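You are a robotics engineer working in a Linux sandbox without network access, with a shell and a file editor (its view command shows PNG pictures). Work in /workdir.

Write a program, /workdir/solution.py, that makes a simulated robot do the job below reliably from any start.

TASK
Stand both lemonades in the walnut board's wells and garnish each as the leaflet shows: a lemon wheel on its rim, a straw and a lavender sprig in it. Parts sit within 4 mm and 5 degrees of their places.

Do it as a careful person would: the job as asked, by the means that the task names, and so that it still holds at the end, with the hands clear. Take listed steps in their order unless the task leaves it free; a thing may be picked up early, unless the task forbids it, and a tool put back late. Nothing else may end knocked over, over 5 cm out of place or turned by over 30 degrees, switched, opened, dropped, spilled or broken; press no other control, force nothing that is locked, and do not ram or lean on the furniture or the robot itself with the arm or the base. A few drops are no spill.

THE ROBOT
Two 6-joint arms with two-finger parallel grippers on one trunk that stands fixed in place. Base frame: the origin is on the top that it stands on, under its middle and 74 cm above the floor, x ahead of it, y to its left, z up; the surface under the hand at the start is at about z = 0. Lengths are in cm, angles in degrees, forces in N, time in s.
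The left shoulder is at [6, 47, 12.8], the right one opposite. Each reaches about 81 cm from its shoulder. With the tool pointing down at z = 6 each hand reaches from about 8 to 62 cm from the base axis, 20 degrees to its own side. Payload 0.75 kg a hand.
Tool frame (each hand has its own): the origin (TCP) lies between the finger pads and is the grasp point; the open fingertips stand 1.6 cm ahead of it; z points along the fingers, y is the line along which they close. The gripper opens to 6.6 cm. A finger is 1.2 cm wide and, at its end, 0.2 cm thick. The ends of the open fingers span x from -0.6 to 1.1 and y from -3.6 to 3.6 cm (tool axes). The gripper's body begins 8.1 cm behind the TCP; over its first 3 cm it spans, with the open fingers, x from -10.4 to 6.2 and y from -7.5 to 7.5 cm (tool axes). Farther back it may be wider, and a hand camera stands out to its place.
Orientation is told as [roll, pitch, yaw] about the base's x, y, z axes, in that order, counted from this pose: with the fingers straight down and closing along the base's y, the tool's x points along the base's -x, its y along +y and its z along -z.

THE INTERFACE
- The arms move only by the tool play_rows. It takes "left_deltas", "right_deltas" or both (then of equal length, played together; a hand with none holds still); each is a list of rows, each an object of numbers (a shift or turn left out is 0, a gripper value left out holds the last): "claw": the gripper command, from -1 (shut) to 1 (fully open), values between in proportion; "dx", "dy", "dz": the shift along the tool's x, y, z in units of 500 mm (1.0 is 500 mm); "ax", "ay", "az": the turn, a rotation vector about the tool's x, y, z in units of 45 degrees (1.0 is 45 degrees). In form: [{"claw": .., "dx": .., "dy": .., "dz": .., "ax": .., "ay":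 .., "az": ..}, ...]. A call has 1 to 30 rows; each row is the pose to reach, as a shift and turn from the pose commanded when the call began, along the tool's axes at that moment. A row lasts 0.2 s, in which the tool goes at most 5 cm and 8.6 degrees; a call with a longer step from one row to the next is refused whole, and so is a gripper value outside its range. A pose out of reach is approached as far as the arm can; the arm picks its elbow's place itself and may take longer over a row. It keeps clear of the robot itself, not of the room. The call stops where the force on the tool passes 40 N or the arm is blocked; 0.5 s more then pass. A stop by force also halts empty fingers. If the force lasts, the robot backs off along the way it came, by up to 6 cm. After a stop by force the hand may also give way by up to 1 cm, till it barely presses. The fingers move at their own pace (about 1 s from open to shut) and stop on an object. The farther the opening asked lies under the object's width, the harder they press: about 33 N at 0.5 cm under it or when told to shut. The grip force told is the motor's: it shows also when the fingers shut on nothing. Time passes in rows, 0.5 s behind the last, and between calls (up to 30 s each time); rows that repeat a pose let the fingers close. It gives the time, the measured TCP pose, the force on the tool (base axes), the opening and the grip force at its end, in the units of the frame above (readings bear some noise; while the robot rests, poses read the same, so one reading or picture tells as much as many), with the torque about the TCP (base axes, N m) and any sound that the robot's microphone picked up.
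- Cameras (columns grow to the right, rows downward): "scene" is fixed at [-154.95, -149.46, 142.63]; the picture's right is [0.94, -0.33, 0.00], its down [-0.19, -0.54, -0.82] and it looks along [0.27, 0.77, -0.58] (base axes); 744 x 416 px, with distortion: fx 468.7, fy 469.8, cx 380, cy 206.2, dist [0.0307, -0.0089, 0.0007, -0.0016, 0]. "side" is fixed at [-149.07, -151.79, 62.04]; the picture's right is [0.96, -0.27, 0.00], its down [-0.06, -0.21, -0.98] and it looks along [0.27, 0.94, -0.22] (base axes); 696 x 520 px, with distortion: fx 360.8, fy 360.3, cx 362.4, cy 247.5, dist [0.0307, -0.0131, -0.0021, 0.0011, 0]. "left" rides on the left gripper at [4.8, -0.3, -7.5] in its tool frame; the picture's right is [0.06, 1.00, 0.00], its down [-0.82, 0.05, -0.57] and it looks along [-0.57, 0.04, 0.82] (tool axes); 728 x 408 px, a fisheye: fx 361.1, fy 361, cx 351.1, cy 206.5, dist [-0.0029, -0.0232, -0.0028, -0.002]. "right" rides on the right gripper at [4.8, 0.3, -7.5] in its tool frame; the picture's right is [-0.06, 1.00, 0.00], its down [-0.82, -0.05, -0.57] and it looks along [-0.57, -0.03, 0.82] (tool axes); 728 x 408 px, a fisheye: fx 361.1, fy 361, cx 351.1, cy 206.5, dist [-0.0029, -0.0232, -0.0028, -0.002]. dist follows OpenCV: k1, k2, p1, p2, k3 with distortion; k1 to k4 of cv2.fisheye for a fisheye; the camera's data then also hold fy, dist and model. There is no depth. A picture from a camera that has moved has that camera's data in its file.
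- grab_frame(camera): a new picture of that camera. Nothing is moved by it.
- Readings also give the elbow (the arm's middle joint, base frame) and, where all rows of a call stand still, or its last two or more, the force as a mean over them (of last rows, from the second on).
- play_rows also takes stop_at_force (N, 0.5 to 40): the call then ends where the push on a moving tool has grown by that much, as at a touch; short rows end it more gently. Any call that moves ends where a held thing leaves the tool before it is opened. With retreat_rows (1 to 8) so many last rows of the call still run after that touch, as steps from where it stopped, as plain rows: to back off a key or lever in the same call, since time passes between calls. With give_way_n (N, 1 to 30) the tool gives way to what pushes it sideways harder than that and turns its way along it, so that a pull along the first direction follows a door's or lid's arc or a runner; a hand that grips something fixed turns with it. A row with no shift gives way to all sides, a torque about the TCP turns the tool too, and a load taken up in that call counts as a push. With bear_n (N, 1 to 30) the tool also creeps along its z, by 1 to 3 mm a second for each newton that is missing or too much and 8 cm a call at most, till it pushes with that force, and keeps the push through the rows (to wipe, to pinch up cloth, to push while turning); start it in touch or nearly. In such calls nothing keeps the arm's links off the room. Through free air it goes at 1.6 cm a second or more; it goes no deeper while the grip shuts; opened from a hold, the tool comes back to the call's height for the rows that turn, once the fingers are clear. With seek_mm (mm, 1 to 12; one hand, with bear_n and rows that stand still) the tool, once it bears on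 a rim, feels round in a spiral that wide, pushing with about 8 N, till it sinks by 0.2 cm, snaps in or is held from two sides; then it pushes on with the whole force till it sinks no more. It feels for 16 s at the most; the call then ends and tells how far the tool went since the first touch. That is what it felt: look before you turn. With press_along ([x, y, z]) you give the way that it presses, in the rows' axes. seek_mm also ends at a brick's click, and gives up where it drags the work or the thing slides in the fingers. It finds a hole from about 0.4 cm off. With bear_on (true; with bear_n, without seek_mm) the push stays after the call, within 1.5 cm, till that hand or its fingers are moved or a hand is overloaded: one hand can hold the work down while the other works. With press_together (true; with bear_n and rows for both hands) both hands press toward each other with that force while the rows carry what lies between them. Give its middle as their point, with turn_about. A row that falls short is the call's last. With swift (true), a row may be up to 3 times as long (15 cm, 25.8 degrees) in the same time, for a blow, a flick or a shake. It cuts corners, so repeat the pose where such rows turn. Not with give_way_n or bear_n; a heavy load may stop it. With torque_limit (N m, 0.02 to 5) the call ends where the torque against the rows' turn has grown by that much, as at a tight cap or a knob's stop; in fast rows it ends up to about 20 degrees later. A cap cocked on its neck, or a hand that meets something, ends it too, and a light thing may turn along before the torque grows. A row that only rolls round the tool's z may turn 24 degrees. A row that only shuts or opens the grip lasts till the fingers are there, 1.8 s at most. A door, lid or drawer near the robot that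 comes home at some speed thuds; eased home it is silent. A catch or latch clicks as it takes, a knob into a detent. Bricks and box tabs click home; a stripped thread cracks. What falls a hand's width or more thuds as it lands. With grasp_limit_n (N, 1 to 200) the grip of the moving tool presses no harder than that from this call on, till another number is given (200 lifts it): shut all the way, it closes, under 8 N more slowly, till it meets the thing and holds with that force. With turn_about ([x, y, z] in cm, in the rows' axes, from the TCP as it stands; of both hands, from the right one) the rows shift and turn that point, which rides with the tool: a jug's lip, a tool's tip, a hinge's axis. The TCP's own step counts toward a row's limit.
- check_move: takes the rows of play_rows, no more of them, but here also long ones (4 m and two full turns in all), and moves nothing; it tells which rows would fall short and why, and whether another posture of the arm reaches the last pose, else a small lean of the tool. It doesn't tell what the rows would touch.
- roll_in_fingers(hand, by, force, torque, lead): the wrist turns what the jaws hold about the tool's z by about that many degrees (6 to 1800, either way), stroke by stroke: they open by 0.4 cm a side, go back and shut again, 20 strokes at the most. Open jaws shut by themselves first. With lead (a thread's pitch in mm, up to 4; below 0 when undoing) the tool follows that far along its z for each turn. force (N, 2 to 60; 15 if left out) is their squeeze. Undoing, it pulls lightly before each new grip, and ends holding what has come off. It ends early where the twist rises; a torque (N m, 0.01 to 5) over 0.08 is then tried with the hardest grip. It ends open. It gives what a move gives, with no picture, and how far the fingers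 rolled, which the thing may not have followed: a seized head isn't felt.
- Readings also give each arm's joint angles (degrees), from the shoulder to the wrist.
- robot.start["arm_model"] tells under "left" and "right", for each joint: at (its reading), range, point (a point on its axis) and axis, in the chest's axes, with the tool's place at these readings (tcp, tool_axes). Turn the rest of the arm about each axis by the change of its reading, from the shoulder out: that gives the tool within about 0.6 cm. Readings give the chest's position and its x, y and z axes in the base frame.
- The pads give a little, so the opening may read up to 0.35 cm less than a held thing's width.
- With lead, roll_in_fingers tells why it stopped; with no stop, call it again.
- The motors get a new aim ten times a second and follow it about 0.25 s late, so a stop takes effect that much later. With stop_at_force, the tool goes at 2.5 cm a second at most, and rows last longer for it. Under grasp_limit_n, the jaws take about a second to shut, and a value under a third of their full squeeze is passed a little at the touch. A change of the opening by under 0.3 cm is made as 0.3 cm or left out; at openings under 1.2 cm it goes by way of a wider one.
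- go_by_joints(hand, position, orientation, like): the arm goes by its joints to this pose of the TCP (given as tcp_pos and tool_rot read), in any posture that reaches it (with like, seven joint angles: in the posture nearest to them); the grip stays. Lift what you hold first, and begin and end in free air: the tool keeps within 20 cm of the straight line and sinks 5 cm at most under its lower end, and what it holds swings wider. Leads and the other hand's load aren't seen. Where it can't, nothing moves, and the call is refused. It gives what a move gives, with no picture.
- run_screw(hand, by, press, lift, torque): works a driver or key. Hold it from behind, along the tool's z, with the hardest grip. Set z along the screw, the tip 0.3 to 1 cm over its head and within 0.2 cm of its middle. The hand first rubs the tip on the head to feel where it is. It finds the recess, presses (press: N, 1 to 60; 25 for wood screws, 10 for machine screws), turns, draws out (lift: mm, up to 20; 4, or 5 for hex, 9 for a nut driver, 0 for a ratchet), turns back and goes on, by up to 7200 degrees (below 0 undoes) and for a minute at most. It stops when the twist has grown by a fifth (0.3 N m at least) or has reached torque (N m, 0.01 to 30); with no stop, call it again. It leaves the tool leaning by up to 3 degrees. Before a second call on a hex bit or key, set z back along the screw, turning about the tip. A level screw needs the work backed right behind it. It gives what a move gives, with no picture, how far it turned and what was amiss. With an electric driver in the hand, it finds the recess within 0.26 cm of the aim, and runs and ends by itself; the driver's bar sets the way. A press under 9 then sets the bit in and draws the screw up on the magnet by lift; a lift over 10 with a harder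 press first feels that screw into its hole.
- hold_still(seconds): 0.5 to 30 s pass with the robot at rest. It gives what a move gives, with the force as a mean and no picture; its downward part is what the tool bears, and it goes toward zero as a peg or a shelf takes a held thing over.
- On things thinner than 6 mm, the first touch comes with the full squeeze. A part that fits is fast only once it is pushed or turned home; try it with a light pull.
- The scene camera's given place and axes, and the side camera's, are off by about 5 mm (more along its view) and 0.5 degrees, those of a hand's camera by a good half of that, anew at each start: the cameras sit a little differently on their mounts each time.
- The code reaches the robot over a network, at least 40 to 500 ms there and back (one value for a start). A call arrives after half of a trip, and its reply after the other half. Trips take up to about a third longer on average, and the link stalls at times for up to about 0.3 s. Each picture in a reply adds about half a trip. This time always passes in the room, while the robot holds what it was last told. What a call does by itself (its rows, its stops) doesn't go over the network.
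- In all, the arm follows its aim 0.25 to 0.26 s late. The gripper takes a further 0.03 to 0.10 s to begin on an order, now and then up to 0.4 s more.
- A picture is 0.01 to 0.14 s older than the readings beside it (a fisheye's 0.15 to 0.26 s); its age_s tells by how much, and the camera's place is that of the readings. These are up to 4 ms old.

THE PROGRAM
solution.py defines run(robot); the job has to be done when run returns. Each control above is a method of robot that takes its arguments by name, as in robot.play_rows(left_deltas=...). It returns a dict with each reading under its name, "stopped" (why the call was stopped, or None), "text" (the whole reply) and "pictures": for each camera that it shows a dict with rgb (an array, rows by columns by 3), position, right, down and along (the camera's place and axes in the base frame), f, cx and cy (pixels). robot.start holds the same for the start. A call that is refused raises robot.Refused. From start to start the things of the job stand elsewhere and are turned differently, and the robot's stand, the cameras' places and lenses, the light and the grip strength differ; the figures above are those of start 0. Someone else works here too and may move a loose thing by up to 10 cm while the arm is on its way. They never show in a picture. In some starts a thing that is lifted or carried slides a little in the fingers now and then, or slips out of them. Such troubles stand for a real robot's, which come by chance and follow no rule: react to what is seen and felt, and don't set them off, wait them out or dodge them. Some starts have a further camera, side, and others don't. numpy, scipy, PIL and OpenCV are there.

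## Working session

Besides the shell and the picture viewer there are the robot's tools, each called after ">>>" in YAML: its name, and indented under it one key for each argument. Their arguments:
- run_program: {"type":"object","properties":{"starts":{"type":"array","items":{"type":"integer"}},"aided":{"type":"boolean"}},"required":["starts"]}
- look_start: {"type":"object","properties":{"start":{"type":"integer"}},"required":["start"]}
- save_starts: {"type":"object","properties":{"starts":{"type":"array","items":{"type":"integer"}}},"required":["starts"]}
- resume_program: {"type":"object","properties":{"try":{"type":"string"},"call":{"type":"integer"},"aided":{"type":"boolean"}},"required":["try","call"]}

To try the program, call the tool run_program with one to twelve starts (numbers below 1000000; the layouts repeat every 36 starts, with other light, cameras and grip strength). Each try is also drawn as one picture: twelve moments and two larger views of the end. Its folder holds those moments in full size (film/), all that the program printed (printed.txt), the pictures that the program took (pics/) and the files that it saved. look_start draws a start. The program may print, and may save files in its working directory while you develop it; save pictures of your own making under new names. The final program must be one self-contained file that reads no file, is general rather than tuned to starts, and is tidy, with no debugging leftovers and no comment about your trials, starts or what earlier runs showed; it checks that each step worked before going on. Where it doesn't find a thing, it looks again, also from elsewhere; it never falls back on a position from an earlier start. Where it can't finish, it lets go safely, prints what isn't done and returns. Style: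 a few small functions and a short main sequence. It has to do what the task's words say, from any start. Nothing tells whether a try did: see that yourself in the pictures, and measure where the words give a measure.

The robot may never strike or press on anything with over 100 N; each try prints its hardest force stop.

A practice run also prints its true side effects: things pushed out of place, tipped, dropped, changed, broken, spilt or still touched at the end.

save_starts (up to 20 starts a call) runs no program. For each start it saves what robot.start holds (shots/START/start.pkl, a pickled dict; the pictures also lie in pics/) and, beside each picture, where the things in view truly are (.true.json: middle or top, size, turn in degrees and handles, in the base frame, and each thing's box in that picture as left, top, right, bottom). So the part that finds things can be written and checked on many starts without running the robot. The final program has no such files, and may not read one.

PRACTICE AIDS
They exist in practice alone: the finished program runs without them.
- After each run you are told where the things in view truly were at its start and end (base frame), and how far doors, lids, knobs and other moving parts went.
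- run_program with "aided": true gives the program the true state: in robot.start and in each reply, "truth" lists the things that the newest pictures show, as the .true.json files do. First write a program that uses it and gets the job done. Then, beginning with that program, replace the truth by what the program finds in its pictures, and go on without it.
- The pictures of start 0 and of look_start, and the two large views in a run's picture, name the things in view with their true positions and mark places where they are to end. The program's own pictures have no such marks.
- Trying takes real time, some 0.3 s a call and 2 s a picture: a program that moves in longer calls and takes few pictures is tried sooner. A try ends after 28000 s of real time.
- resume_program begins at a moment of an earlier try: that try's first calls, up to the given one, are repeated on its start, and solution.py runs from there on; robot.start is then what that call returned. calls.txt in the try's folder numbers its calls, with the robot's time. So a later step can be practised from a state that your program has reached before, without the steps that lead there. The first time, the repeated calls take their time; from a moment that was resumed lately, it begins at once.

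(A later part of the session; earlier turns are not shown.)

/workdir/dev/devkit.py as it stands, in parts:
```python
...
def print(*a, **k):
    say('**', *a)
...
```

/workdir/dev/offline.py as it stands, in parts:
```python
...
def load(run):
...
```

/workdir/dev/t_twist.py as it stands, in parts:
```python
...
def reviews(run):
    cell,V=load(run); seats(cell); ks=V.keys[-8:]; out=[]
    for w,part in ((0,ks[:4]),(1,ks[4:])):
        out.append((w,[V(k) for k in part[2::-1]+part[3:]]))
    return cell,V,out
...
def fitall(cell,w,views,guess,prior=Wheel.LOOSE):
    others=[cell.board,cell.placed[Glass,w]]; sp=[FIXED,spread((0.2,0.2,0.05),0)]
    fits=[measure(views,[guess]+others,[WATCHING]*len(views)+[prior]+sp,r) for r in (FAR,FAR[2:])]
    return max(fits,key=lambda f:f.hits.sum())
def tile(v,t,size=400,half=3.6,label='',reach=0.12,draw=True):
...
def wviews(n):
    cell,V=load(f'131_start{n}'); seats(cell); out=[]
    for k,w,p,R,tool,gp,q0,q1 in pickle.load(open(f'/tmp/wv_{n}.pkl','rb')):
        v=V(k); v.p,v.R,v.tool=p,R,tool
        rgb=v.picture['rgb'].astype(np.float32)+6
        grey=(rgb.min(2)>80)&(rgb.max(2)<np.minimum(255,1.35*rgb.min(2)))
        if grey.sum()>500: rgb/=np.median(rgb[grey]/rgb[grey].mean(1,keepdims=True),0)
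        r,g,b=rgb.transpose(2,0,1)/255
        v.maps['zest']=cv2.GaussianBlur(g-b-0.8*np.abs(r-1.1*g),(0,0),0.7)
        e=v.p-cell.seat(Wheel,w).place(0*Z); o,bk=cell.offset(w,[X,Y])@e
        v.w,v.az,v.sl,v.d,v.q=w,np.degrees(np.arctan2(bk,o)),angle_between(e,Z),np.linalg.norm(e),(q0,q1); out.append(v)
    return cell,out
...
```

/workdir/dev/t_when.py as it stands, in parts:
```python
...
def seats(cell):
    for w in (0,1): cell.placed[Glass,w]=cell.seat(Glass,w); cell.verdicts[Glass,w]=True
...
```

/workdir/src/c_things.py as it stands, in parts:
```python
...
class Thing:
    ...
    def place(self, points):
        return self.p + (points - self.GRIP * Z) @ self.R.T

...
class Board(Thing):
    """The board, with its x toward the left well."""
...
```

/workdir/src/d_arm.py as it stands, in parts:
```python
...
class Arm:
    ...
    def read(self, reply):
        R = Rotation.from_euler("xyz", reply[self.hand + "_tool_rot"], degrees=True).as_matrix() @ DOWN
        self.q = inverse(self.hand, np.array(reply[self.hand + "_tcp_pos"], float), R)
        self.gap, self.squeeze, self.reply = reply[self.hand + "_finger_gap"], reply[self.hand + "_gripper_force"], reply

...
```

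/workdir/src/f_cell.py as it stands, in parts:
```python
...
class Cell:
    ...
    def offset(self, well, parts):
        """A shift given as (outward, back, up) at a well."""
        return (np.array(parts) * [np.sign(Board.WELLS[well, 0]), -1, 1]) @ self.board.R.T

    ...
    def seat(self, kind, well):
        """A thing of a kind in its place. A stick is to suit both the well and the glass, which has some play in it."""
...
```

```bash
cd /workdir; cat dev/devkit.py; cat dev/mk88.py; cat dev/lab13.py; tail -5 runs/131_start80/calls.txt; wc -l runs/131_start80/calls.txt; cat src/d_arm.py
```

```text
# ======== development only
import pickle, time, traceback, io, builtins
np.set_printoptions(precision=2, suppress=True, linewidth=200)
OUT, REC, PICS, CTX, LIMIT = [], [], [], {'t': 0}, 5200
KEY = {'walnut': 'Board', 'slim': 'Glass', 'slit': 'Wheel', 'copper': 'Straw', 'cut': 'Sprig', 'white': 'vase', 'bamboo': 'holder', 'steel': 'dish'}
MID = dict(Board=.85, Glass=7.5, Wheel=0, Straw=10, Sprig=11.5)
def say(*a):
    s = io.StringIO(); builtins.print(*a, file=s); OUT.append('%4d %5.0f p%-3d ' % (CTX.get('n', 0), CTX.get('t', 0), len(PICS)) + s.getvalue().rstrip())
    open('out.txt', 'a').write(OUT[-1] + '\n')
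def print(*a, **k):
    say('**', *a)
class Spy:
    def __init__(s, robot): s.robot, s.start, s.Refused = robot, robot.start, robot.Refused
    def __getattr__(s, name):
        def call(**kw):
            r = getattr(s.robot, name)(**kw); CTX['n'] = CTX.get('n', 0) + 1
            if 'time_s' in r: CTX['t'] = r['time_s']
            if CTX['t'] > LIMIT: raise RuntimeError('time cap')
            if name == 'grab_frame':
                pic = r['pictures'][kw['camera']]; pic['k'], pic['hand'] = len(PICS), kw['camera']
                PICS.append(dict({k: v for k, v in pic.items() if k != 'rgb'}, truth=r.get('truth'), call=CTX['n']))
                for t in r.get('truth') or []:
                    if 'board' in t['name']: CTX['board'] = t
            odd = {k: v for k, v in r.items() if v and ('reach' in k or 'sound' in k or 'short' in k or k == 'stopped' or 'heard' in k or 'micro' in k)}
            if odd and (name != 'check_move' or 'meet the' in r['text']): say('!!', name, str(list(odd.values()))[-130:] if name != 'check_move' else '')
            return r
        return call
def gauge():
    b, t = CTX['cell'].board, CTX.get('board')
    if b is None or t is None: return None
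    a = wrap(bearing(b.R[:, 0]) - t['yaw'], 0, 180); R = about(Z, a)
    return a, R, np.r_[b.p[:2], 0] - R @ np.r_[t['centre'][:2], 0]
def vs_truth(thing, views, g=None):
    name = type(thing).__name__; m = thing.place(MID[name] * Z); g = g or gauge()
    tilt = angle_between(thing.R[:, 2], Z)
    T = [t for v in sorted(views, key=lambda v: -v.picture.get('k', -1))[:3] for t in (PICS[v.picture['k']]['truth'] or []) if KEY.get(t['name'].split()[0]) == name]
    s = f'{name} at {m} tilt {tilt:.2f}' + (' yaw %.1f' % wrap(bearing(thing.R[:, 0]), 90, 180) if name == 'Wheel' else '')
    if not T or not g: return s
    t = min(T, key=lambda t: np.linalg.norm(g[1] @ t['centre'] + g[2] - m).round(0))
    return s + f" | err {m - g[1] @ t['centre'] - g[2]} true tilt {t['tilt']}" + (' yawerr %.1f' % wrap(bearing(thing.R[:, 0]) - t['yaw'] - g[0], 0, 180) if name == 'Wheel' else '')
def _vd(v): return dict(k=v.picture.get('k'), tool=v.tool, p=v.p, R=v.R, gap=v.gap)
def _td(t): return type(t).__name__, t.p, t.R
_measure = measure
def measure(views, things, spreads, *a):
    fit = _measure(views, things, spreads, *a); CTX['fit'] = fit
    if CTX.get('tag'):
        CTX['last'] = dict(tag=CTX['tag'], call=CTX.get('n'), views=[_vd(v) for v in views], things=[_td(t) for t in things], spreads=spreads, reaches=a, gauge=gauge(), out=[_td(t) for t in fit.things])
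    return fit
def _spied(name, f, before=None, after=None):
    def g(*a, **k):
        old = CTX.get('tag'); CTX['tag'] = name
        if before: before(*a, **k)
        r = None
        try:
            r = f(*a, **k); return r
        finally:
            if after: after(r, *a, **k)
            CTX['tag'] = old
    return g
def _report(name):
    def after(r, *a, **k):
        fit = CTX['fit']; REC.append(CTX['last']); n = len(fit.views)
        sd = np.sqrt(np.diag(fit.covariance))[6 * n:6 * n + 6]
        say(f'  {name} #{len(REC) - 1}', vs_truth(fit.things[0], fit.views), '| q', ' '.join('/'.join('%d:%d' % x for x in zip(h, s)) for h, s in zip(fit.hits.T, fit.shown.T)), 'sd %.2f %.2f' % (sd[:3].max(), sd[3:5].max()))
    return after
def _state(a): return f"{a.hand} {a.pose} F {a.reply[a.hand + '_ft_force']} gap {a.gap}"
def _stock(r, cell, *a, **k):
    for t in cell.stock:
        say('  stock', vs_truth(t, [SimpleNamespace(picture=p) for p in PICS if any(KEY.get(x['name'].split()[0]) == type(t).__name__ for x in p['truth'] or [])][-3:]))
    CTX['ready'] = dict(call=CTX.get('n'), board=_td(cell.board), stock=[_td(t) for t in cell.stock], cal={h: (a.calibration, a.mount, a.given_mount) for h, a in cell.arms.items()})
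sight = _spied('sight', sight, after=_report('sight'))
compare = _spied('compare', compare, after=_report('compare'))
get_ready = _spied('ready', get_ready, after=_stock)
advance = _spied("advance", advance, before=lambda cell, kind, well: (snap(cell), say("ADVANCE", kind.__name__, well, {k.__name__[:3] + str(w): int(v) for (k, w), v in cell.verdicts.items() if not v})))
for _n in ('pick', 'place', 'lay_aside', 'put_back', 'inspect', 'search', 'find_board', 'survey', 'recover'):
    globals()[_n] = _spied(_n, globals()[_n], before=lambda *a, _n=_n, **k: say(' ' + _n.upper()))
def _plumb(r, cell, views, stick):
    fit = CTX['fit']; REC.append(dict(CTX['last'], raw=[_vd(v) for v in views], own=[_vd(v.companion) for v in views], stick=_td(stick), board=_td(cell.board), lags=[v.lag for v in views])); sd = np.sqrt(np.diag(fit.covariance))[6 * len(fit.views) + 2:][:3]
    say(f'  plumb #{len(REC) - 1}', vs_truth(r, views) if r else '', 'coarse', np.degrees(stick.R[:2, 2]), 'fine', np.degrees(fit.things[0].R[:2, 2]), 'sd', sd, 'q', '/'.join('%d:%d' % x for x in zip(fit.hits[:, 0], fit.shown[:, 0])), fit.hits[:, 1:].T.tolist())
plumb = _spied('plumb', plumb, after=_plumb)
in_place = _spied('in_place', in_place, after=lambda r, cell, t, w: say('  in_place', type(t).__name__, w, 'YES' if r else 'NO', (t.place(t.marks().mean(0)) - cell.seat(type(t), w).place(t.marks().mean(0))) @ cell.board.R))
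def _truth_of(t, k):
    T = [x for x in PICS[k]['truth'] or [] if KEY.get(x['name'].split()[0]) == type(t).__name__]; g = gauge()
    if not T or not g: return ''
    m = t.place(MID[type(t).__name__] * Z); x = min(T, key=lambda x: np.linalg.norm(g[1] @ x['centre'] + g[2] - m))
    return f"believed-true {m - g[1] @ x['centre'] - g[2]} true z {x['centre'][2]} tilt {x['tilt']}"
def _release(cell, arm):
    t = arm.held.carried(*arm.tool); REC.append(dict(tag='release', views=[], thing=_td(t), k=len(PICS) - 1, q=arm.q, tool=arm.tool, hand=arm.hand, call=CTX['n'], placed={(k.__name__, w): _td(x) for (k, w), x in cell.placed.items()}, gap=arm.gap, N=arm.reply[arm.hand + '_gripper_force'], bias=CTX.get('bias')))
    say('  RELEASE', type(t).__name__, arm.hand, 'lean', np.degrees(t.R[:2, 2]), _truth_of(t, -1))
risk_of = _spied('risk', risk_of, after=lambda r, *a: CTX.setdefault('risks', []).append(round(float(r), 1)))
stand_in = _spied('stand_in', stand_in, before=lambda *a: CTX.update(risks=[]), after=lambda *a: say('  risks', CTX['risks']))
def _drift(r, held, h, a, b):
    if abs(h - held.GRIP + 2.2) < .01:
        y = unit(a.tool[1][:, 1] * [1, 1, 0]); t = held.carried(*b.tool); REC.append(dict(tag='drift', views=[_vd(a), _vd(b)], held=_td(held), call=CTX['n'], gauge=gauge(), placed={(k.__name__, w): _td(x) for (k, w), x in CTX['cell'].placed.items()}))
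        say('  BALANCE', r, 'moved %.2f' % (r[0] + (b.tool[0] - a.tool[0]) @ y), 'gaps', a.gap, b.gap, 'pics', a.picture['k'], b.picture['k'], _truth_of(t, -2), '|', _truth_of(t, -1))
drift = _spied('drift', drift, after=_drift)
let_go = _spied('let_go', let_go, before=_release)
_grip = Arm.grip
def _spy_grip(s, *gaps, **k):
    _grip(s, *gaps, **k)
    if k or len(gaps) > 2: say('  grip', 0 if k else gaps[-1], _state(s), 'N', s.reply[s.hand + '_gripper_force'])
Arm.grip = _spy_grip
_settle = Arm.settle
def _spy_settle(s, goal, *a, **k):
    n = CTX['n']; r = _settle(s, goal, *a, **k); p, R = s.tool
    say('   settle', CTX['n'] - n, p - goal[:3], turned_by(R @ axes_of(goal).T), 'F', s.reply[s.hand + '_ft_force']); return r
Arm.settle = _spy_settle
_Cell_init = Cell.__init__
def _spy_init(s, robot): _Cell_init(s, robot); CTX['cell'] = s
Cell.__init__ = _spy_init
_run = run
if "lab" in globals(): _run = lambda robot: lab(restore(robot))
def run(robot):
    t0 = time.time(); c0 = time.process_time()
    try:
        _run(Spy(robot)); say('JOB END')
        if 'extra' in globals(): extra(CTX['cell'])
    except Exception: say(traceback.format_exc()); builtins.print('CRASH', OUT[-1][-400:])
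    say('real %.0f s cpu %.0f' % (time.time() - t0, time.process_time() - c0))
    pickle.dump(dict(rec=REC, pics=PICS, ready=CTX.get('ready')), open('rec.pkl', 'wb'))
def _snap(cell):
    L = lambda t: (type(t).__name__, t.p.tolist(), t.R.tolist())
    return dict(board=L(cell.board), stock=[L(t) for t in cell.stock], stands=[s.tolist() for s in cell.stands], placed={(k.__name__, w): L(t) for (k, w), t in cell.placed.items()},
                arms={h: (a.calibration.tolist(), [m.tolist() for m in a.mount], [m.tolist() for m in a.given_mount], a.slack.tolist(), a.held and L(a.held), a.origin and [o.tolist() for o in a.origin]) for h, a in cell.arms.items()},
                verdicts={(k.__name__, w): bool(v) for (k, w), v in cell.verdicts.items()}, setbacks={(k.__name__, w): v for (k, w), v in cell.setbacks.items()}, tboard=CTX.get('board'))
def snap(cell): open('snaps.txt', 'a').write(repr((CTX.get('n', 0), _snap(cell))) + '\n')
def restore(robot):
    T = lambda d: globals()[d[0]](np.array(d[1]), np.array(d[2]))
    CTX['n'], s = SNAP if 'SNAP' in globals() else SNAPS[min(SNAPS, key=lambda t: abs(t - robot.start['time_s']))]
    robot.start = dict(robot.start, pictures={h: robot.grab_frame(camera=h)['pictures'][h] for h in SIDE})
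    cell = Cell(robot); cell.board = T(s['board']); cell.stock = [T(t) for t in s['stock']]; cell.stands = [np.array(x) for x in s['stands']]
    cell.placed = {(globals()[k], w): T(t) for (k, w), t in s['placed'].items()}; CTX['board'] = s['tboard']
    cell.verdicts = {(globals()[k], w): v for (k, w), v in s['verdicts'].items()}; cell.setbacks.update({(globals()[k], w): v for (k, w), v in s['setbacks'].items()})
    for h, a in cell.arms.items():
        c, m, g, sl, held, o = s['arms'][h]; a.origin = o and tuple(map(np.array, o)); a.calibration, a.mount, a.given_mount, a.slack, a.held = np.array(c), tuple(map(np.array, m)), tuple(map(np.array, g)), np.array(sl), held and T(held)
    CTX['ready'] = dict(call=CTX['n'], board=_td(cell.board), stock=[], cal={h: (a.calibration, a.mount, a.given_mount) for h, a in cell.arms.items()})
    return cell
def true_one(name, near):
    g = gauge(); T = [t for t in PICS[-1]['truth'] if KEY.get(t['name'].split()[0]) == name]
    t = min(T, key=lambda t: np.linalg.norm(g[1] @ t['centre'] + g[2] - near)); return dict(t, at=g[1] @ t['centre'] + g[2])
def scan(arm, pivot, probes=13):
    """The held stick's true direction in tool axes, from where the true tilt's rounding flips."""
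    thing = arm.held.carried(*arm.tool); name = type(thing).__name__; foot = thing.place(pivot * Z); R0 = swing(thing.R[:, 2], Z) @ thing.R
    G = grid((-1.5, -1.5), (1.5, 1.5), .02).reshape(-1, 2); post = np.exp(-dot(G, G) / 2); D = turn(np.c_[-G[:, 1], G[:, 0], 0 * G[:, 0]]) @ Z
    Rt = R0 @ arm.held.R.T; D = D @ Rt
    for _ in range(probes):
        mean = post @ G / post.sum(); C = (G - mean).T * post @ (G - mean) / post.sum(); u = np.linalg.eigh(C)[1][:, 1] * RANDOM.choice([-1, 1])
        lean = -mean + .5 * u; R = turn(np.r_[-lean[1], lean[0], 0]) @ R0
        arm.settle(hand_pose(arm, arm.held, foot + (thing.GRIP - pivot) * R[:, 2], R), .2, .12, 3, .3); arm.look()
        t = true_one(name, thing.place(11 * Z))['tilt']; tilt = angle_between(D @ arm.tool[1].T, Z)
        post = post * (.002 + 1 / (1 + np.exp(np.clip((np.abs(tilt - t) - .5) / .015, -50, 50))))
    mean = post @ G / post.sum(); say('SCAN: true lean when taken for upright', mean, 'sd', np.sqrt(post @ (G - mean) ** 2 / post.sum()))
    d = unit(post @ D); REC.append(dict(tag='scan', d=d, k=len(PICS), views=[])); return d
exec(open('/workdir/dev/t_when.py').read())
exec(open('/workdir/dev/smoke.py').read().split('def smoke')[0].split("Cell0=Cell")[1])
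cell,V=load('114_start88');seats(cell)
for k,w in((Wheel,0),(Wheel,1),(Straw,0)): cell.placed[k,w]=cell.seat(k,w);cell.verdicts[k,w]=True
board,things=true_things(88);cell.stands=[t.stand()[None] for t in things];CTX={}
exec('def _snap'+open('/workdir/dev/devkit.py').read().split('def _snap')[1].split('def snap')[0])
print('SNAP =',(694,_snap(cell)))


def lab(cell):
    L, R = cell.arms["left"], cell.arms["right"]
    pitch = min(Straw.PITCHES, key=lambda p: abs(p - R.pose[4]))
    R.held = Straw(PINCH, axes_of(np.array([0, 0, 0, 0, pitch, 0.0])).T)
    def leaning(t, well, out, back):
        foot = t.place(0 * Z); axis = unit(Z + cell.offset(well, np.radians([out, back, 0])))
        return type(t)(foot + t.GRIP * axis, swing(t.R[:, 2], axis) @ t.R)
    t = leaning(R.held.carried(*R.tool), 1, 4, 3); R.move(hand_pose(R, R.held, t.p, t.R), step=.5)
    let_go(cell, R); cell.park(R)
    survey(cell, L)
    for well, out in ((1, 5), (0, -2)):
        pick(cell, Sprig, well)
        t = leaning(cell.seat(Sprig, well), well, out, 7).slid(.2); lift = 15.5 * Z
        poses = [hand_pose(L, L.held, x.p, x.R) for _, x in stances(L, L.held, t, Sprig.SPINS, [lift], cell.obstacles(L), 0)]
        ways = [[shifted(p, lift), p] for p in poses]; L.origin = ways[travel(L, ways, cell.obstacles(L))]; put_back(cell, L)
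    cell.park(L)
    cell.placed[Straw, 0] = cell.seat(Straw, 0); cell.placed[Straw, 1] = cell.seat(Straw, 1)
    for well in (0, 1):
        t = cell.placed[Sprig, well]; s = cell.seat(Sprig, well); cell.placed[Sprig, well] = Sprig(s.p, swing(t.R[:, 2], s.R[:, 2]) @ t.R)
    assemble(cell)
    for arm in cell.arms.values(): cell.park(arm)
    say('verdicts', {k.__name__ + str(w): bool(v) for (k, w), v in cell.verdicts.items()}, dict((k.__name__ + str(w), v) for (k, w), v in cell.setbacks.items()))
1103 1896.1 s grab_frame
1104 1896.9 s check_move
1105 1902.8 s play_rows
1106 1903.0 s check_move
1107 1906.8 s play_rows
1107 runs/131_start80/calls.txt


# ---------------------------------------------------------------- arms

# The hand as balls [x, y, z, radius] in tool axes; the fingers' y is counted from the pad.
FINGER_BALLS = np.array([[0.3, 0.1, 1.1, 0.55], [0.3, 0.4, 0.1, 0.75], [0.2, 0.9, -1.2, 1.0], [0.8, 1.4, -2.7, 1.2],
                         [-0.9, 1.4, -2.7, 1.2], [1.0, 1.6, -4.6, 1.4], [-1.5, 1.6, -4.6, 1.4], [0.6, 2.0, -6.8, 1.8],
                         [-1.5, 2.0, -6.8, 1.8]])
BODY_BALLS = np.array([[-0.4, y, -10.6, 3.0] for y in (-5.2, -1.8, 1.8, 5.2)] + [
    [5.0, 0, -8.3, 1.6], [-8.0, 0, -10.6, 3.0], [-4.5, 0, -11.5, 2.6], [0, 0, -14.5, 4.0], [0, 0, -20, 3.6]])
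# Prior spreads of an arm's calibration: six joint offsets, a shift, and a turn of the camera.
CALIBRATION_SPREAD = np.array([1.5, 1.2, 1.2, 3.5, 1.8, 3.5, 0.35, 0.35, 0.25, 0.2, 0.2, 0.2])


class Arm:
    """One arm: where it truly is, what its camera sees, and how to move it against its joints' friction."""

    def __init__(self, robot, hand):
        self.robot, self.hand = robot, hand
        self.calibration, self.slack = np.zeros(12), np.zeros(6)
        self.held = None  # in tool axes, turned about its z to suit the fingers
        self.spin = np.eye(3)  # turns it back to its own axes
        self.origin = None  # the poses above and at the place where it can be left
        self.read(robot.start)
        p, R = forward(hand, self.q)[:2]
        self.picture = robot.start["pictures"][hand]
        axes = Rotation.from_matrix(np.array([self.picture[name] for name in ("right", "down", "along")], float).T)
        self.given_mount = self.mount = R.T @ (self.picture["position"] - p), R.T @ axes.as_matrix()

    def call(self, control, **arguments):
        try:
            return getattr(self.robot, control)(**arguments)
        except self.robot.Refused as refusal:
            raise Trouble(f"the {self.hand} arm refuses: {refusal}") from refusal

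    def read(self, reply):
        R = Rotation.from_euler("xyz", reply[self.hand + "_tool_rot"], degrees=True).as_matrix() @ DOWN
        self.q = inverse(self.hand, np.array(reply[self.hand + "_tcp_pos"], float), R)
        self.gap, self.squeeze, self.reply = reply[self.hand + "_finger_gap"], reply[self.hand + "_gripper_force"], reply

    def true_tool(self, q, calibration=None):
        calibration = self.calibration if calibration is None else calibration
        p, R = forward(self.hand, q + calibration[:6])[:2]
        return p + calibration[6:9], R

    def true_mount(self, calibration=None):
        D = turn((self.calibration if calibration is None else calibration)[9:])
        return 1.6 * Z + D @ (self.mount[0] - 1.6 * Z), D @ self.mount[1]

    @property
    def tool(self):
        return self.true_tool(self.q)

    @property
    def pose(self):
        return pose_of(self.hand, *self.tool)

    @property
    def homeward(self):
        return unit((shoulder(self.hand) - self.tool[0]) * [1, 1, 0])

    @property
    def upright_pitch(self):
        """The pitch at which the held thing is upright."""
        return np.degrees(np.arctan2(-self.held.R[0, 2], -self.held.R[2, 2]))

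    def joints(self, poses):
        """The readings at which the tool truly has these poses."""
        return inverse(self.hand, poses[..., :3] - self.calibration[6:9], axes_of(poses)) - self.calibration[:6]

    def view_of(self, picture, q, gap):
        view = View(picture, self.true_tool(q), self.true_mount(), gap)
        view.q = q
        return view

    def look(self):
        self.read(self.call("hold_still", seconds=0.5))
        self.check_hold()
        return self.view_of(self.call("grab_frame", camera=self.hand)["pictures"][self.hand], self.q, self.gap)

    def check_hold(self):
        if self.held and (self.gap < 0.15 or self.squeeze < 0.8):
            thing, self.held = self.held.carried(*self.tool), None
            raise Slipped(self, thing)

    def balls(self, poses, opened=0):
        """Centres and radii of balls that fill the arm, the hand and its load (or the hand opened so wide) at some poses."""
        load, sizes = self.held.balls() if self.held and not opened else (np.zeros((0, 3)), [])
        local = np.vstack([finger_points(FINGER_BALLS[:, :3], opened or self.gap), BODY_BALLS[:, :3], load])
        hand = poses[..., None, :3] + local @ np.swapaxes(axes_of(poses), -1, -2)
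        elbow, wrist = forward(self.hand, self.joints(poses))[2:]
        links = [shoulder(self.hand) + t * (elbow - shoulder(self.hand)) for t in (0.8, 1)]
        links += [elbow + t * (wrist - elbow) for t in (0.2, 0.4, 0.6, 0.8)]
        radii = np.r_[np.tile(FINGER_BALLS[:, 3], 2), BODY_BALLS[:, 3], sizes, [3.2] * 6]
        return np.concatenate([hand, np.stack(links, -2)], -2), radii

    def rows(self, poses):
        """The rows through some poses. Each joint is led by its sag and its friction's dead band, and eased at the end."""
        slack, last, aims = self.slack, self.q, [self.q + FRICTION * self.slack]
        for q in self.joints(poses):
            slack, last = np.clip(slack + (q - last) / 0.05, -1, 1), q
            aims.append(q + FRICTION * slack)
        aims = np.array(aims + [aims[-1], last])
        elbow, wrist = forward(self.hand, aims)[2:]
        aims[:, 1] -= 0.02 * np.linalg.norm((wrist - shoulder(self.hand))[:, :2], axis=1)
        aims[:, 2] -= 0.017 * np.linalg.norm((wrist - elbow)[:, :2], axis=1)
        p, R = forward(self.hand, aims)[:2]
        rows = np.c_[(p[1:] - p[0]) @ R[0] / 50, turned_by(R[0].T @ R[1:]) / 45]
        return {self.hand + "_deltas": [dict(zip(("dx", "dy", "dz", "ax", "ay", "az"), row)) for row in rows.tolist()]}

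    def can_follow(self, corners):
        """Whether the robot keeps clear of itself on a way."""
        poses = polyline([self.pose, *corners], 1, 2)
        poses = poses[np.unique(np.linspace(1, len(poses) - 1, 28).astype(int))]
        return "meet the robot" not in self.call("check_move", **self.rows(poses))["text"]

    def play(self, poses):
        self.read(self.call("play_rows", **self.rows(poses)))
        self.slack = np.clip(0.4 * (self.joints(poses[-1]) - self.q) / FRICTION, -1, 1)
        self.check_hold()
        if self.reply["stopped"]:
            raise Trouble(f"the {self.hand} arm was stopped: {self.reply['stopped']}")
        if np.linalg.norm(self.tool[0] - poses[-1, :3]) > (0.5 if "out of reach" in self.reply["text"] else 1.8):
            raise Trouble(f"the {self.hand} arm falls short of its aim")

    def move(self, *corners, step=2.5):
        """Go straight from corner to corner."""
        poses = polyline([self.pose, *corners], step, 2 * step)[1:]
        for part in np.array_split(poses, int(np.ceil(len(poses) / 27))):
            self.play(part)

    def settle(self, goal, within=0.1, tries=6, step=1.0):
        """Move to a pose and correct till the readings agree with it."""
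        for _ in range(tries):
            self.move(goal, step=step)
            p, R = self.tool
            miss = turned_by(R @ axes_of(goal).T)
            if np.all(np.abs(p - goal[:3]) < within) and np.hypot(*miss[:2]) < 0.5 and abs(miss[2]) < 0.8:
                return

    def grip(self, *gaps, force=None):
        """Bring the fingers to one opening after another."""
        limit = {"grasp_limit_n": force} if force else {}
        rows = [{"claw": float(np.clip(2 * gap / OPEN - 1, -1, 1))} for gap in gaps for _ in range(4)]
        self.read(self.call("play_rows", **{self.hand + "_deltas": rows}, **limit))


def polyline(corners, step, turn_step):
    """Poses along straight lines between corners, evenly spaced."""
    poses = [corners[0]]
    for a, b in zip(corners, corners[1:]):
        n = max(np.linalg.norm((b - a)[:3]) / step, turning(a, b) / turn_step, 1)
        poses += list(np.linspace(a, b, int(np.ceil(n)) + 1)[1:])
    return np.array(poses)


def turning(a, b):
    """An upper bound on the angle through which the tool turns from pose a to pose b."""
    yaw, pitch, tilt = np.moveaxis(np.abs(b - a)[..., 3:], -1, 0)
    lean = np.sin(np.radians(np.maximum(np.abs(a[..., 4]), np.abs(b[..., 4]))))
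    return np.sqrt(yaw ** 2 + pitch ** 2 + tilt ** 2 + 2 * yaw * tilt * lean)


def fit_mount(arm, views):
    """Find where the camera sits on the hand, from the open fingers' edges in the mean of some pictures."""
    picture = dict(views[0].picture, rgb=np.mean([view.picture["rgb"] for view in views], 0))
    view = View(picture, (np.zeros(3), np.eye(3)), arm.given_mount, OPEN)
    view.free[:] = 1
    fit = measure([view], [Fingers(np.zeros(3), np.eye(3))], [spread(0.25, 0.3), FIXED], (0.6, 0.3, 0.15, 0.07, 0.04))
    if fit.hits.sum() > 0.6 * fit.shown.sum():
        arm.mount = fit.views[0].p, fit.views[0].R


def sight_board(view, guesses):
    """Measure a view's camera against the board; None if the board is near none of the guesses.

    Gives the guess, and a function that tells how badly a camera pose and a board go with the picture.
    """
    fits = [measure([view], [guess], [spread(2, 3), FIXED], (2, 1.2, 0.6, 0.3, 0.2)) for guess in guesses]
    fit = max(fits, key=lambda fit: fit.hits.sum() ** 2 / (fit.shown.sum() + 1), default=None)
    if not fit or fit.hits.sum() < max(70, 0.6 * fit.shown.sum()):
        return None
    seen, guess = fit.views[0], fit.things[0]
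    eye, axes, lever = seen.p, seen.R, seen.tool[0] - seen.p
    whiten = np.linalg.inv(np.linalg.cholesky(fit.covariance[:6, :6] + np.diag(spread(0.1, 0.2) ** 2)))

    def misfit(p, R, board):
        D = guess.R @ board.R.T @ R @ axes.T
        return whiten @ np.r_[guess.place(board.local(p)) - eye + D @ lever - lever, turned_by(D)]

    return guess, misfit


def calibrate(arms, sightings, board):
    """Fit both arms' calibrations and the board's pose to all sightings (arm, readings, misfit) of the board."""
    def board_at(x):
        return board.moved(np.r_[x[:2], 0, 0, 0, x[2]])

    def misfits(x):
        rows = [x[3:] / np.tile(CALIBRATION_SPREAD, len(arms))]
        for arm, q, misfit in sightings:
            calibration = x[3:].reshape(-1, 12)[arms.index(arm)]
            (p, R), (eye, axes) = arm.true_tool(q, calibration), arm.true_mount(calibration)
            row = misfit(p + R @ eye, R @ axes, board_at(x))
            rows.append(row / (1 + row @ row / 40) ** 0.25)
        return np.concatenate(rows)

    x = least_squares(misfits, np.concatenate([np.zeros(3)] + [arm.calibration for arm in arms]), max_nfev=12).x
    for arm, calibration in zip(arms, x[3:].reshape(-1, 12)):
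        arm.calibration = calibration
    return board_at(x)
```

```bash
cd /workdir; ls runs/131_start80/film; python3 -c "
import cv2; im=cv2.imread('runs/131_start80/film.png'); print(im.shape)"; ls start0 start0/pics; python3 - <<'E'
import json
d=json.load(open('/workdir/shots/80/pics/000_scene.true.json'))
for t in (d if isinstance(d,list) else d.get('things',d)): print(json.dumps(t)[:400])
E
```

```text
00_0s.png
01_61s.png
02_116s.png
03_168s.png
04_276s.png
05_434s.png
06_670s.png
07_877s.png
08_1086s.png
09_1276s.png
10_1572s.png
11_1907s.png
(1000, 1280, 3)
start0:
pics

start0/pics:
000_left.json
000_left.png
000_right.json
000_right.png
000_scene.json
000_scene.png
000_side.json
000_side.png
{"name": "walnut serving board", "centre": [23.8, 0.3, 0.9], "size": [25.0, 12.0, 1.7], "yaw": -67.0, "tilt": 0, "foot_top_z": [0.0, 1.7], "box": [144, 162, 176, 193]}
{"name": "slim lemonade glass", "centre": [0.2, 19.8, 7.5], "size": [5.8, 5.8, 15.0], "yaw": -96.0, "tilt": 0, "foot_top_z": [0.0, 15.0], "box": [156, 183, 180, 211]}
{"name": "slit lemon wheel", "centre": [9.9, -24.8, 3.2], "size": [5.0, 0.7, 4.9], "yaw": -30.0, "tilt": 0, "foot_top_z": [0.8, 5.7], "box": [202, 149, 209, 157]}
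{"name": "copper straw", "centre": [28.0, -19.5, 10.6], "size": [0.8, 0.8, 20.0], "yaw": -118.0, "tilt": 0, "foot_top_z": [0.6, 20.6], "box": [161, 128, 174, 151]}
{"name": "cut lavender sprig", "centre": [27.7, 19.5, 11.2], "size": [1.2, 1.2, 23.0], "yaw": -91.0, "tilt": 23, "foot_top_z": [0.3, 22.0], "box": [112, 162, 125, 193]}
{"name": "slim lemonade glass", "centre": [9.9, 24.4, 7.5], "size": [5.8, 5.8, 15.0], "yaw": -85.0, "tilt": 0, "foot_top_z": [0.0, 15.0], "box": [132, 186, 158, 214]}
{"name": "slit lemon wheel", "centre": [7.1, -29.6, 3.2], "size": [5.0, 0.7, 4.9], "yaw": -30.0, "tilt": 0, "foot_top_z": [0.8, 5.7], "box": [211, 145, 217, 153]}
{"name": "copper straw", "centre": [25.3, -24.4, 10.6], "size": [0.8, 0.8, 20.0], "yaw": -118.0, "tilt": 0, "foot_top_z": [0.6, 20.6], "box": [171, 124, 183, 148]}
{"name": "cut lavender sprig", "centre": [15.9, 31.7, 11.2], "size": [1.2, 1.2, 23.0], "yaw": -108.0, "tilt": 23, "foot_top_z": [0.3, 22.1], "box": [115, 181, 127, 214]}
{"name": "white bud vase", "centre": [27.1, 22.0, 3.5], "size": [5.0, 5.0, 7.0], "yaw": -90.0, "tilt": 0, "foot_top_z": [0.0, 7.0], "box": [119, 191, 133, 206]}
{"name": "bamboo straw holder", "centre": [26.7, -22.0, 2.5], "size": [11.0, 5.5, 5.0], "yaw": -118.0, "tilt": 0, "foot_top_z": [0.0, 5.0], "box": [167, 144, 186, 161]}
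{"name": "leaflet", "centre": [47.2, 5.1, 13.3], "size": [42.0, 19.3, 26.5], "yaw": -93.0, "tilt": 0, "foot_top_z": [0.0, 26.5], "box": [48, 117, 159, 203]}
{"name": "white bud vase", "centre": [15.5, 34.3, 3.5], "size": [5.0, 5.0, 7.0], "yaw": -106.0, "tilt": 0, "foot_top_z": [0.0, 7.0], "box": [119, 211, 135, 225]}
{"name": "steel garnish dish", "centre": [11.4, -28.9, 1.8], "size": [12.0, 7.0, 3.6], "yaw": -120.0, "tilt": 0, "foot_top_z": [0.0, 3.6], "box": [196, 142, 221, 158]}
```

View /workdir/runs/131_start80/film.png

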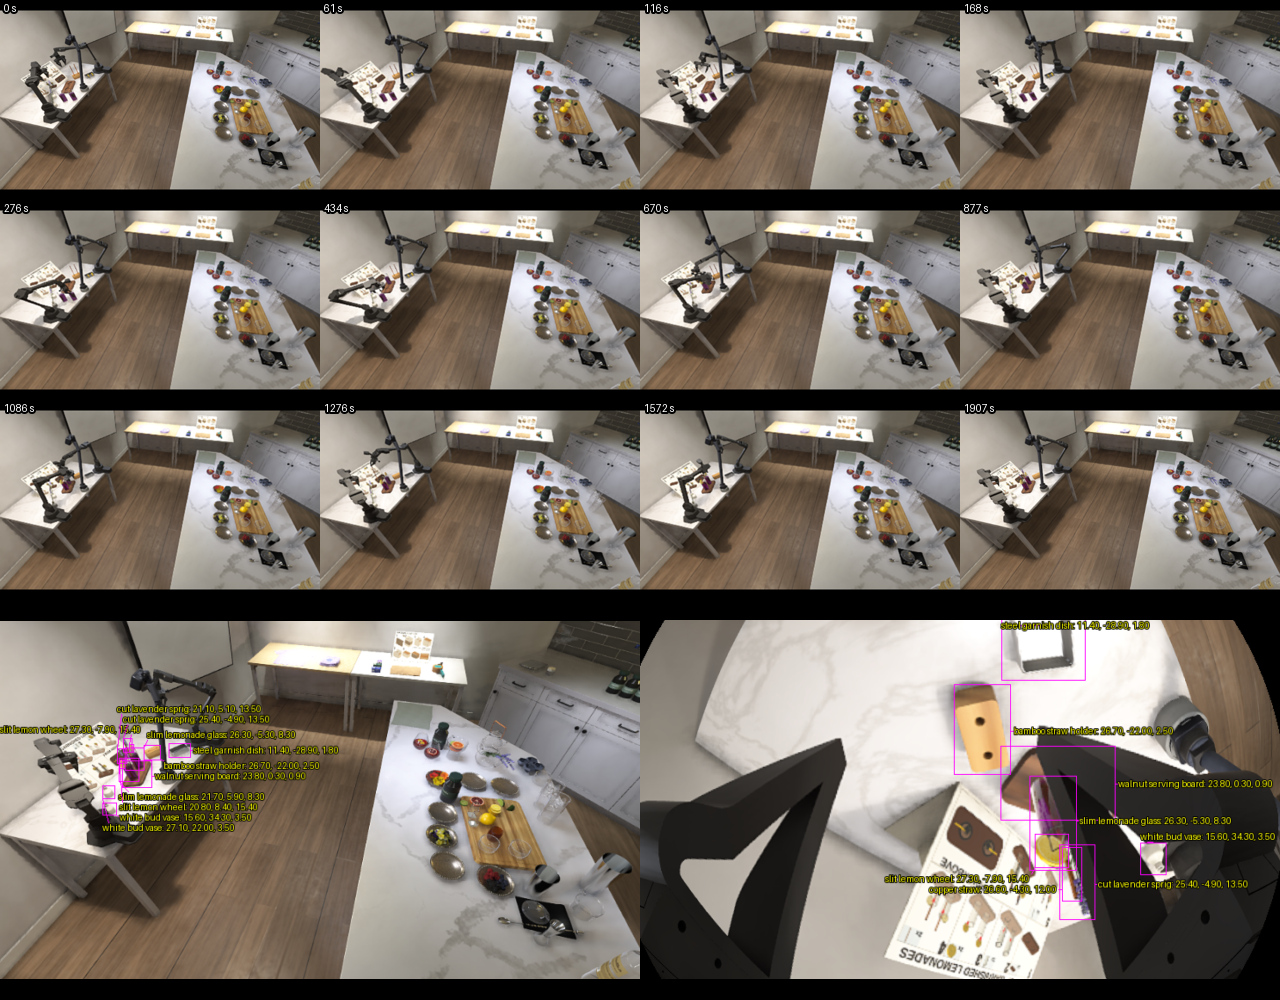

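```bash
cd /workdir; cat > /tmp/t12.py <<'E'
exec(open('/workdir/dev/t_twist.py').read())
rows={0:[],1:[]};TR={}
for f in ('r93','r102','r131'):
    for l in open(f'/workdir/dev/{f}.txt'):
        if ':' not in l: continue
        n,rest=l.split(':'); b,*ws=[np.array(p.replace(',',' ').split(),float) for p in rest.split('|')]
        a=np.radians(b[2]); ax=np.array([np.cos(a),np.sin(a)]); back=np.array([-ax[1],ax[0]]); back*=np.sign(back[0])
        for w,x in enumerate(sorted(ws,key=lambda w:-w[1])):
            o=ax*np.sign((x[:2]-b[:2])@ax); M=np.array([o,back]); c=b[:2]+6*o
            r=np.r_[M@(x[:2]-c),M@(x[2:4]-c)-[2.8,0],M@(x[5:7]-c)-[-.6,.7],M@(x[7:9]-c)-[-.6,-.7]]
            if np.abs(r).max()<0.8: rows[w].append(r)
            TR[int(n),w]=r
for w in (0,1):
    r=np.array(rows[w]); print('well',w,len(r),'\n  vs well  mean',r.mean(0),'sd',r.std(0)); g=r-np.tile(r[:,:2],4); print('  vs glass mean',g.mean(0),'sd',g.std(0))
for n in (73,77,79,80,87,91,92,97,98,124,125,129):
    cell,V,R=reviews(f'131_start{n}')
    for w,views in R:
        seats(cell); f=fitall(cell,w,views,cell.seat(Wheel,w)); M=np.array([cell.offset(w,X),cell.offset(w,Y)])
        print(n,w,'glass true',TR[n,w][:2],'seen',M@(f.things[2].place(0*Z)-cell.board.place(Board.WELLS[w])),'wheel',TR[n,w][2:4],'straw',TR[n,w][4:6],'sprig',TR[n,w][6:])
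E
python3 /tmp/t12.py
```

```text
well 0 30 
  vs well  mean [-0.03  0.   -0.15  0.03  0.01 -0.08  0.   -0.01] sd [0.08 0.12 0.08 0.17 0.11 0.14 0.15 0.15]
  vs glass mean [ 0.    0.   -0.12  0.03  0.04 -0.08  0.04 -0.01] sd [0.   0.   0.05 0.13 0.1  0.13 0.15 0.15]
well 1 30 
  vs well  mean [ 0.07  0.02 -0.01  0.05  0.01  0.03  0.05  0.08] sd [0.1  0.1  0.09 0.15 0.14 0.12 0.13 0.14]
  vs glass mean [ 0.    0.   -0.08  0.03 -0.06  0.01 -0.02  0.05] sd [0.   0.   0.05 0.09 0.14 0.12 0.12 0.14]
73 0 glass true [0.  0.1] seen [-0.05  0.07] wheel [-0.2 -0.1] straw [ 0.1 -0.1] sprig [0.1 0. ]
73 1 glass true [0. 0.] seen [ 0.08 -0.04] wheel [-0. -0.] straw [ 0. -0.] sprig [0. 0.]
77 0 glass true [-0.05 -0.06] seen [-0.02  0.  ] wheel [-0.2  -0.24] straw [ 0.09 -0.27] sprig [-0.06 -0.16]
77 1 glass true [0.14 0.01] seen [0.23 0.02] wheel [0.06 0.06] straw [ 0.05 -0.18] sprig [-0.02 -0.12]
79 0 glass true [-0.06  0.04] seen [ 0.   -0.11] wheel [-0.19  0.04] straw [-0.1  -0.09] sprig [ 0.31 -0.03]
79 1 glass true [0.18 0.11] seen [ 0.32 -0.08] wheel [0.07 0.21] straw [0.02 0.1 ] sprig [-0.03 -0.03]
80 0 glass true [-0.02  0.26] seen [0.02 0.17] wheel [-0.17  0.4 ] straw [ 0.06 -0.01] sprig [0.07 0.09]
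80 1 glass true [0.13 0.11] seen [0.15 0.19] wheel [0.12 0.02] straw [-0.07  0.08] sprig [0.01 0.14]
87 0 glass true [0.02 0.05] seen [-0.02 -0.1 ] wheel [-0.03  0.13] straw [-0.09 -0.18] sprig [ 0.08 -0.08]
87 1 glass true [0.16 0.12] seen [0.04 0.06] wheel [0.03 0.17] straw [-0.06 -0.1 ] sprig [0.1  0.14]
91 0 glass true [-0.08  0.03] seen [-0.04  0.07] wheel [-0.13  0.1 ] straw [-0.11 -0.09] sprig [0.06 0.02]
91 1 glass true [ 0.02 -0.05] seen [ 0.09 -0.04] wheel [-0.11 -0.01] straw [-0.25 -0.06] sprig [ 0.04 -0.15]
92 0 glass true [-0.08 -0.09] seen [-0.04  0.01] wheel [-0.29  0.19] straw [-0.13 -0.13] sprig [-0.14 -0.03]
92 1 glass true [0.22 0.07] seen [0.18 0.12] wheel [0.13 0.18] straw [ 0.06 -0.08] sprig [0.17 0.01]
97 0 glass true [0.01 0.09] seen [0.07 0.02] wheel [-0.09  0.04] straw [0.04 0.02] sprig [0.18 0.11]
97 1 glass true [0.1  0.12] seen [0.12 0.03] wheel [-0.1   0.16] straw [-0.23 -0.03] sprig [-0.15 -0.03]
98 0 glass true [-0.17 -0.1 ] seen [-0.02  0.02] wheel [-0.29  0.06] straw [-0.11 -0.07] sprig [-0.03 -0.01]
98 1 glass true [0.14 0.03] seen [0.11 0.19] wheel [0.12 0.05] straw [0.16 0.13] sprig [-0.11  0.07]
124 0 glass true [-0.13  0.08] seen [ 0.01 -0.  ] wheel [-0.24 -0.19] straw [-0.06 -0.04] sprig [-0.05 -0.05]
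124 1 glass true [0.04 0.14] seen [0.09 0.03] wheel [-0.03  0.12] straw [-0.15  0.04] sprig [0.13 0.16]
125 0 glass true [-0.05 -0.18] seen [-0.03 -0.18] wheel [-0.15  0.  ] straw [ 0.   -0.43] sprig [ 0.05 -0.44]
125 1 glass true [ 0.03 -0.03] seen [ 0.1 -0. ] wheel [-0.03  0.18] straw [-0.09  0.05] sprig [-0.13  0.15]
129 0 glass true [0.01 0.19] seen [-0.05  0.08] wheel [-0.08  0.4 ] straw [0.04 0.21] sprig [-0.02  0.11]
129 1 glass true [0.1  0.01] seen [ 0.26 -0.08] wheel [ 0.01 -0.09] straw [-0.01 -0.21] sprig [-0.07 -0.11]
```

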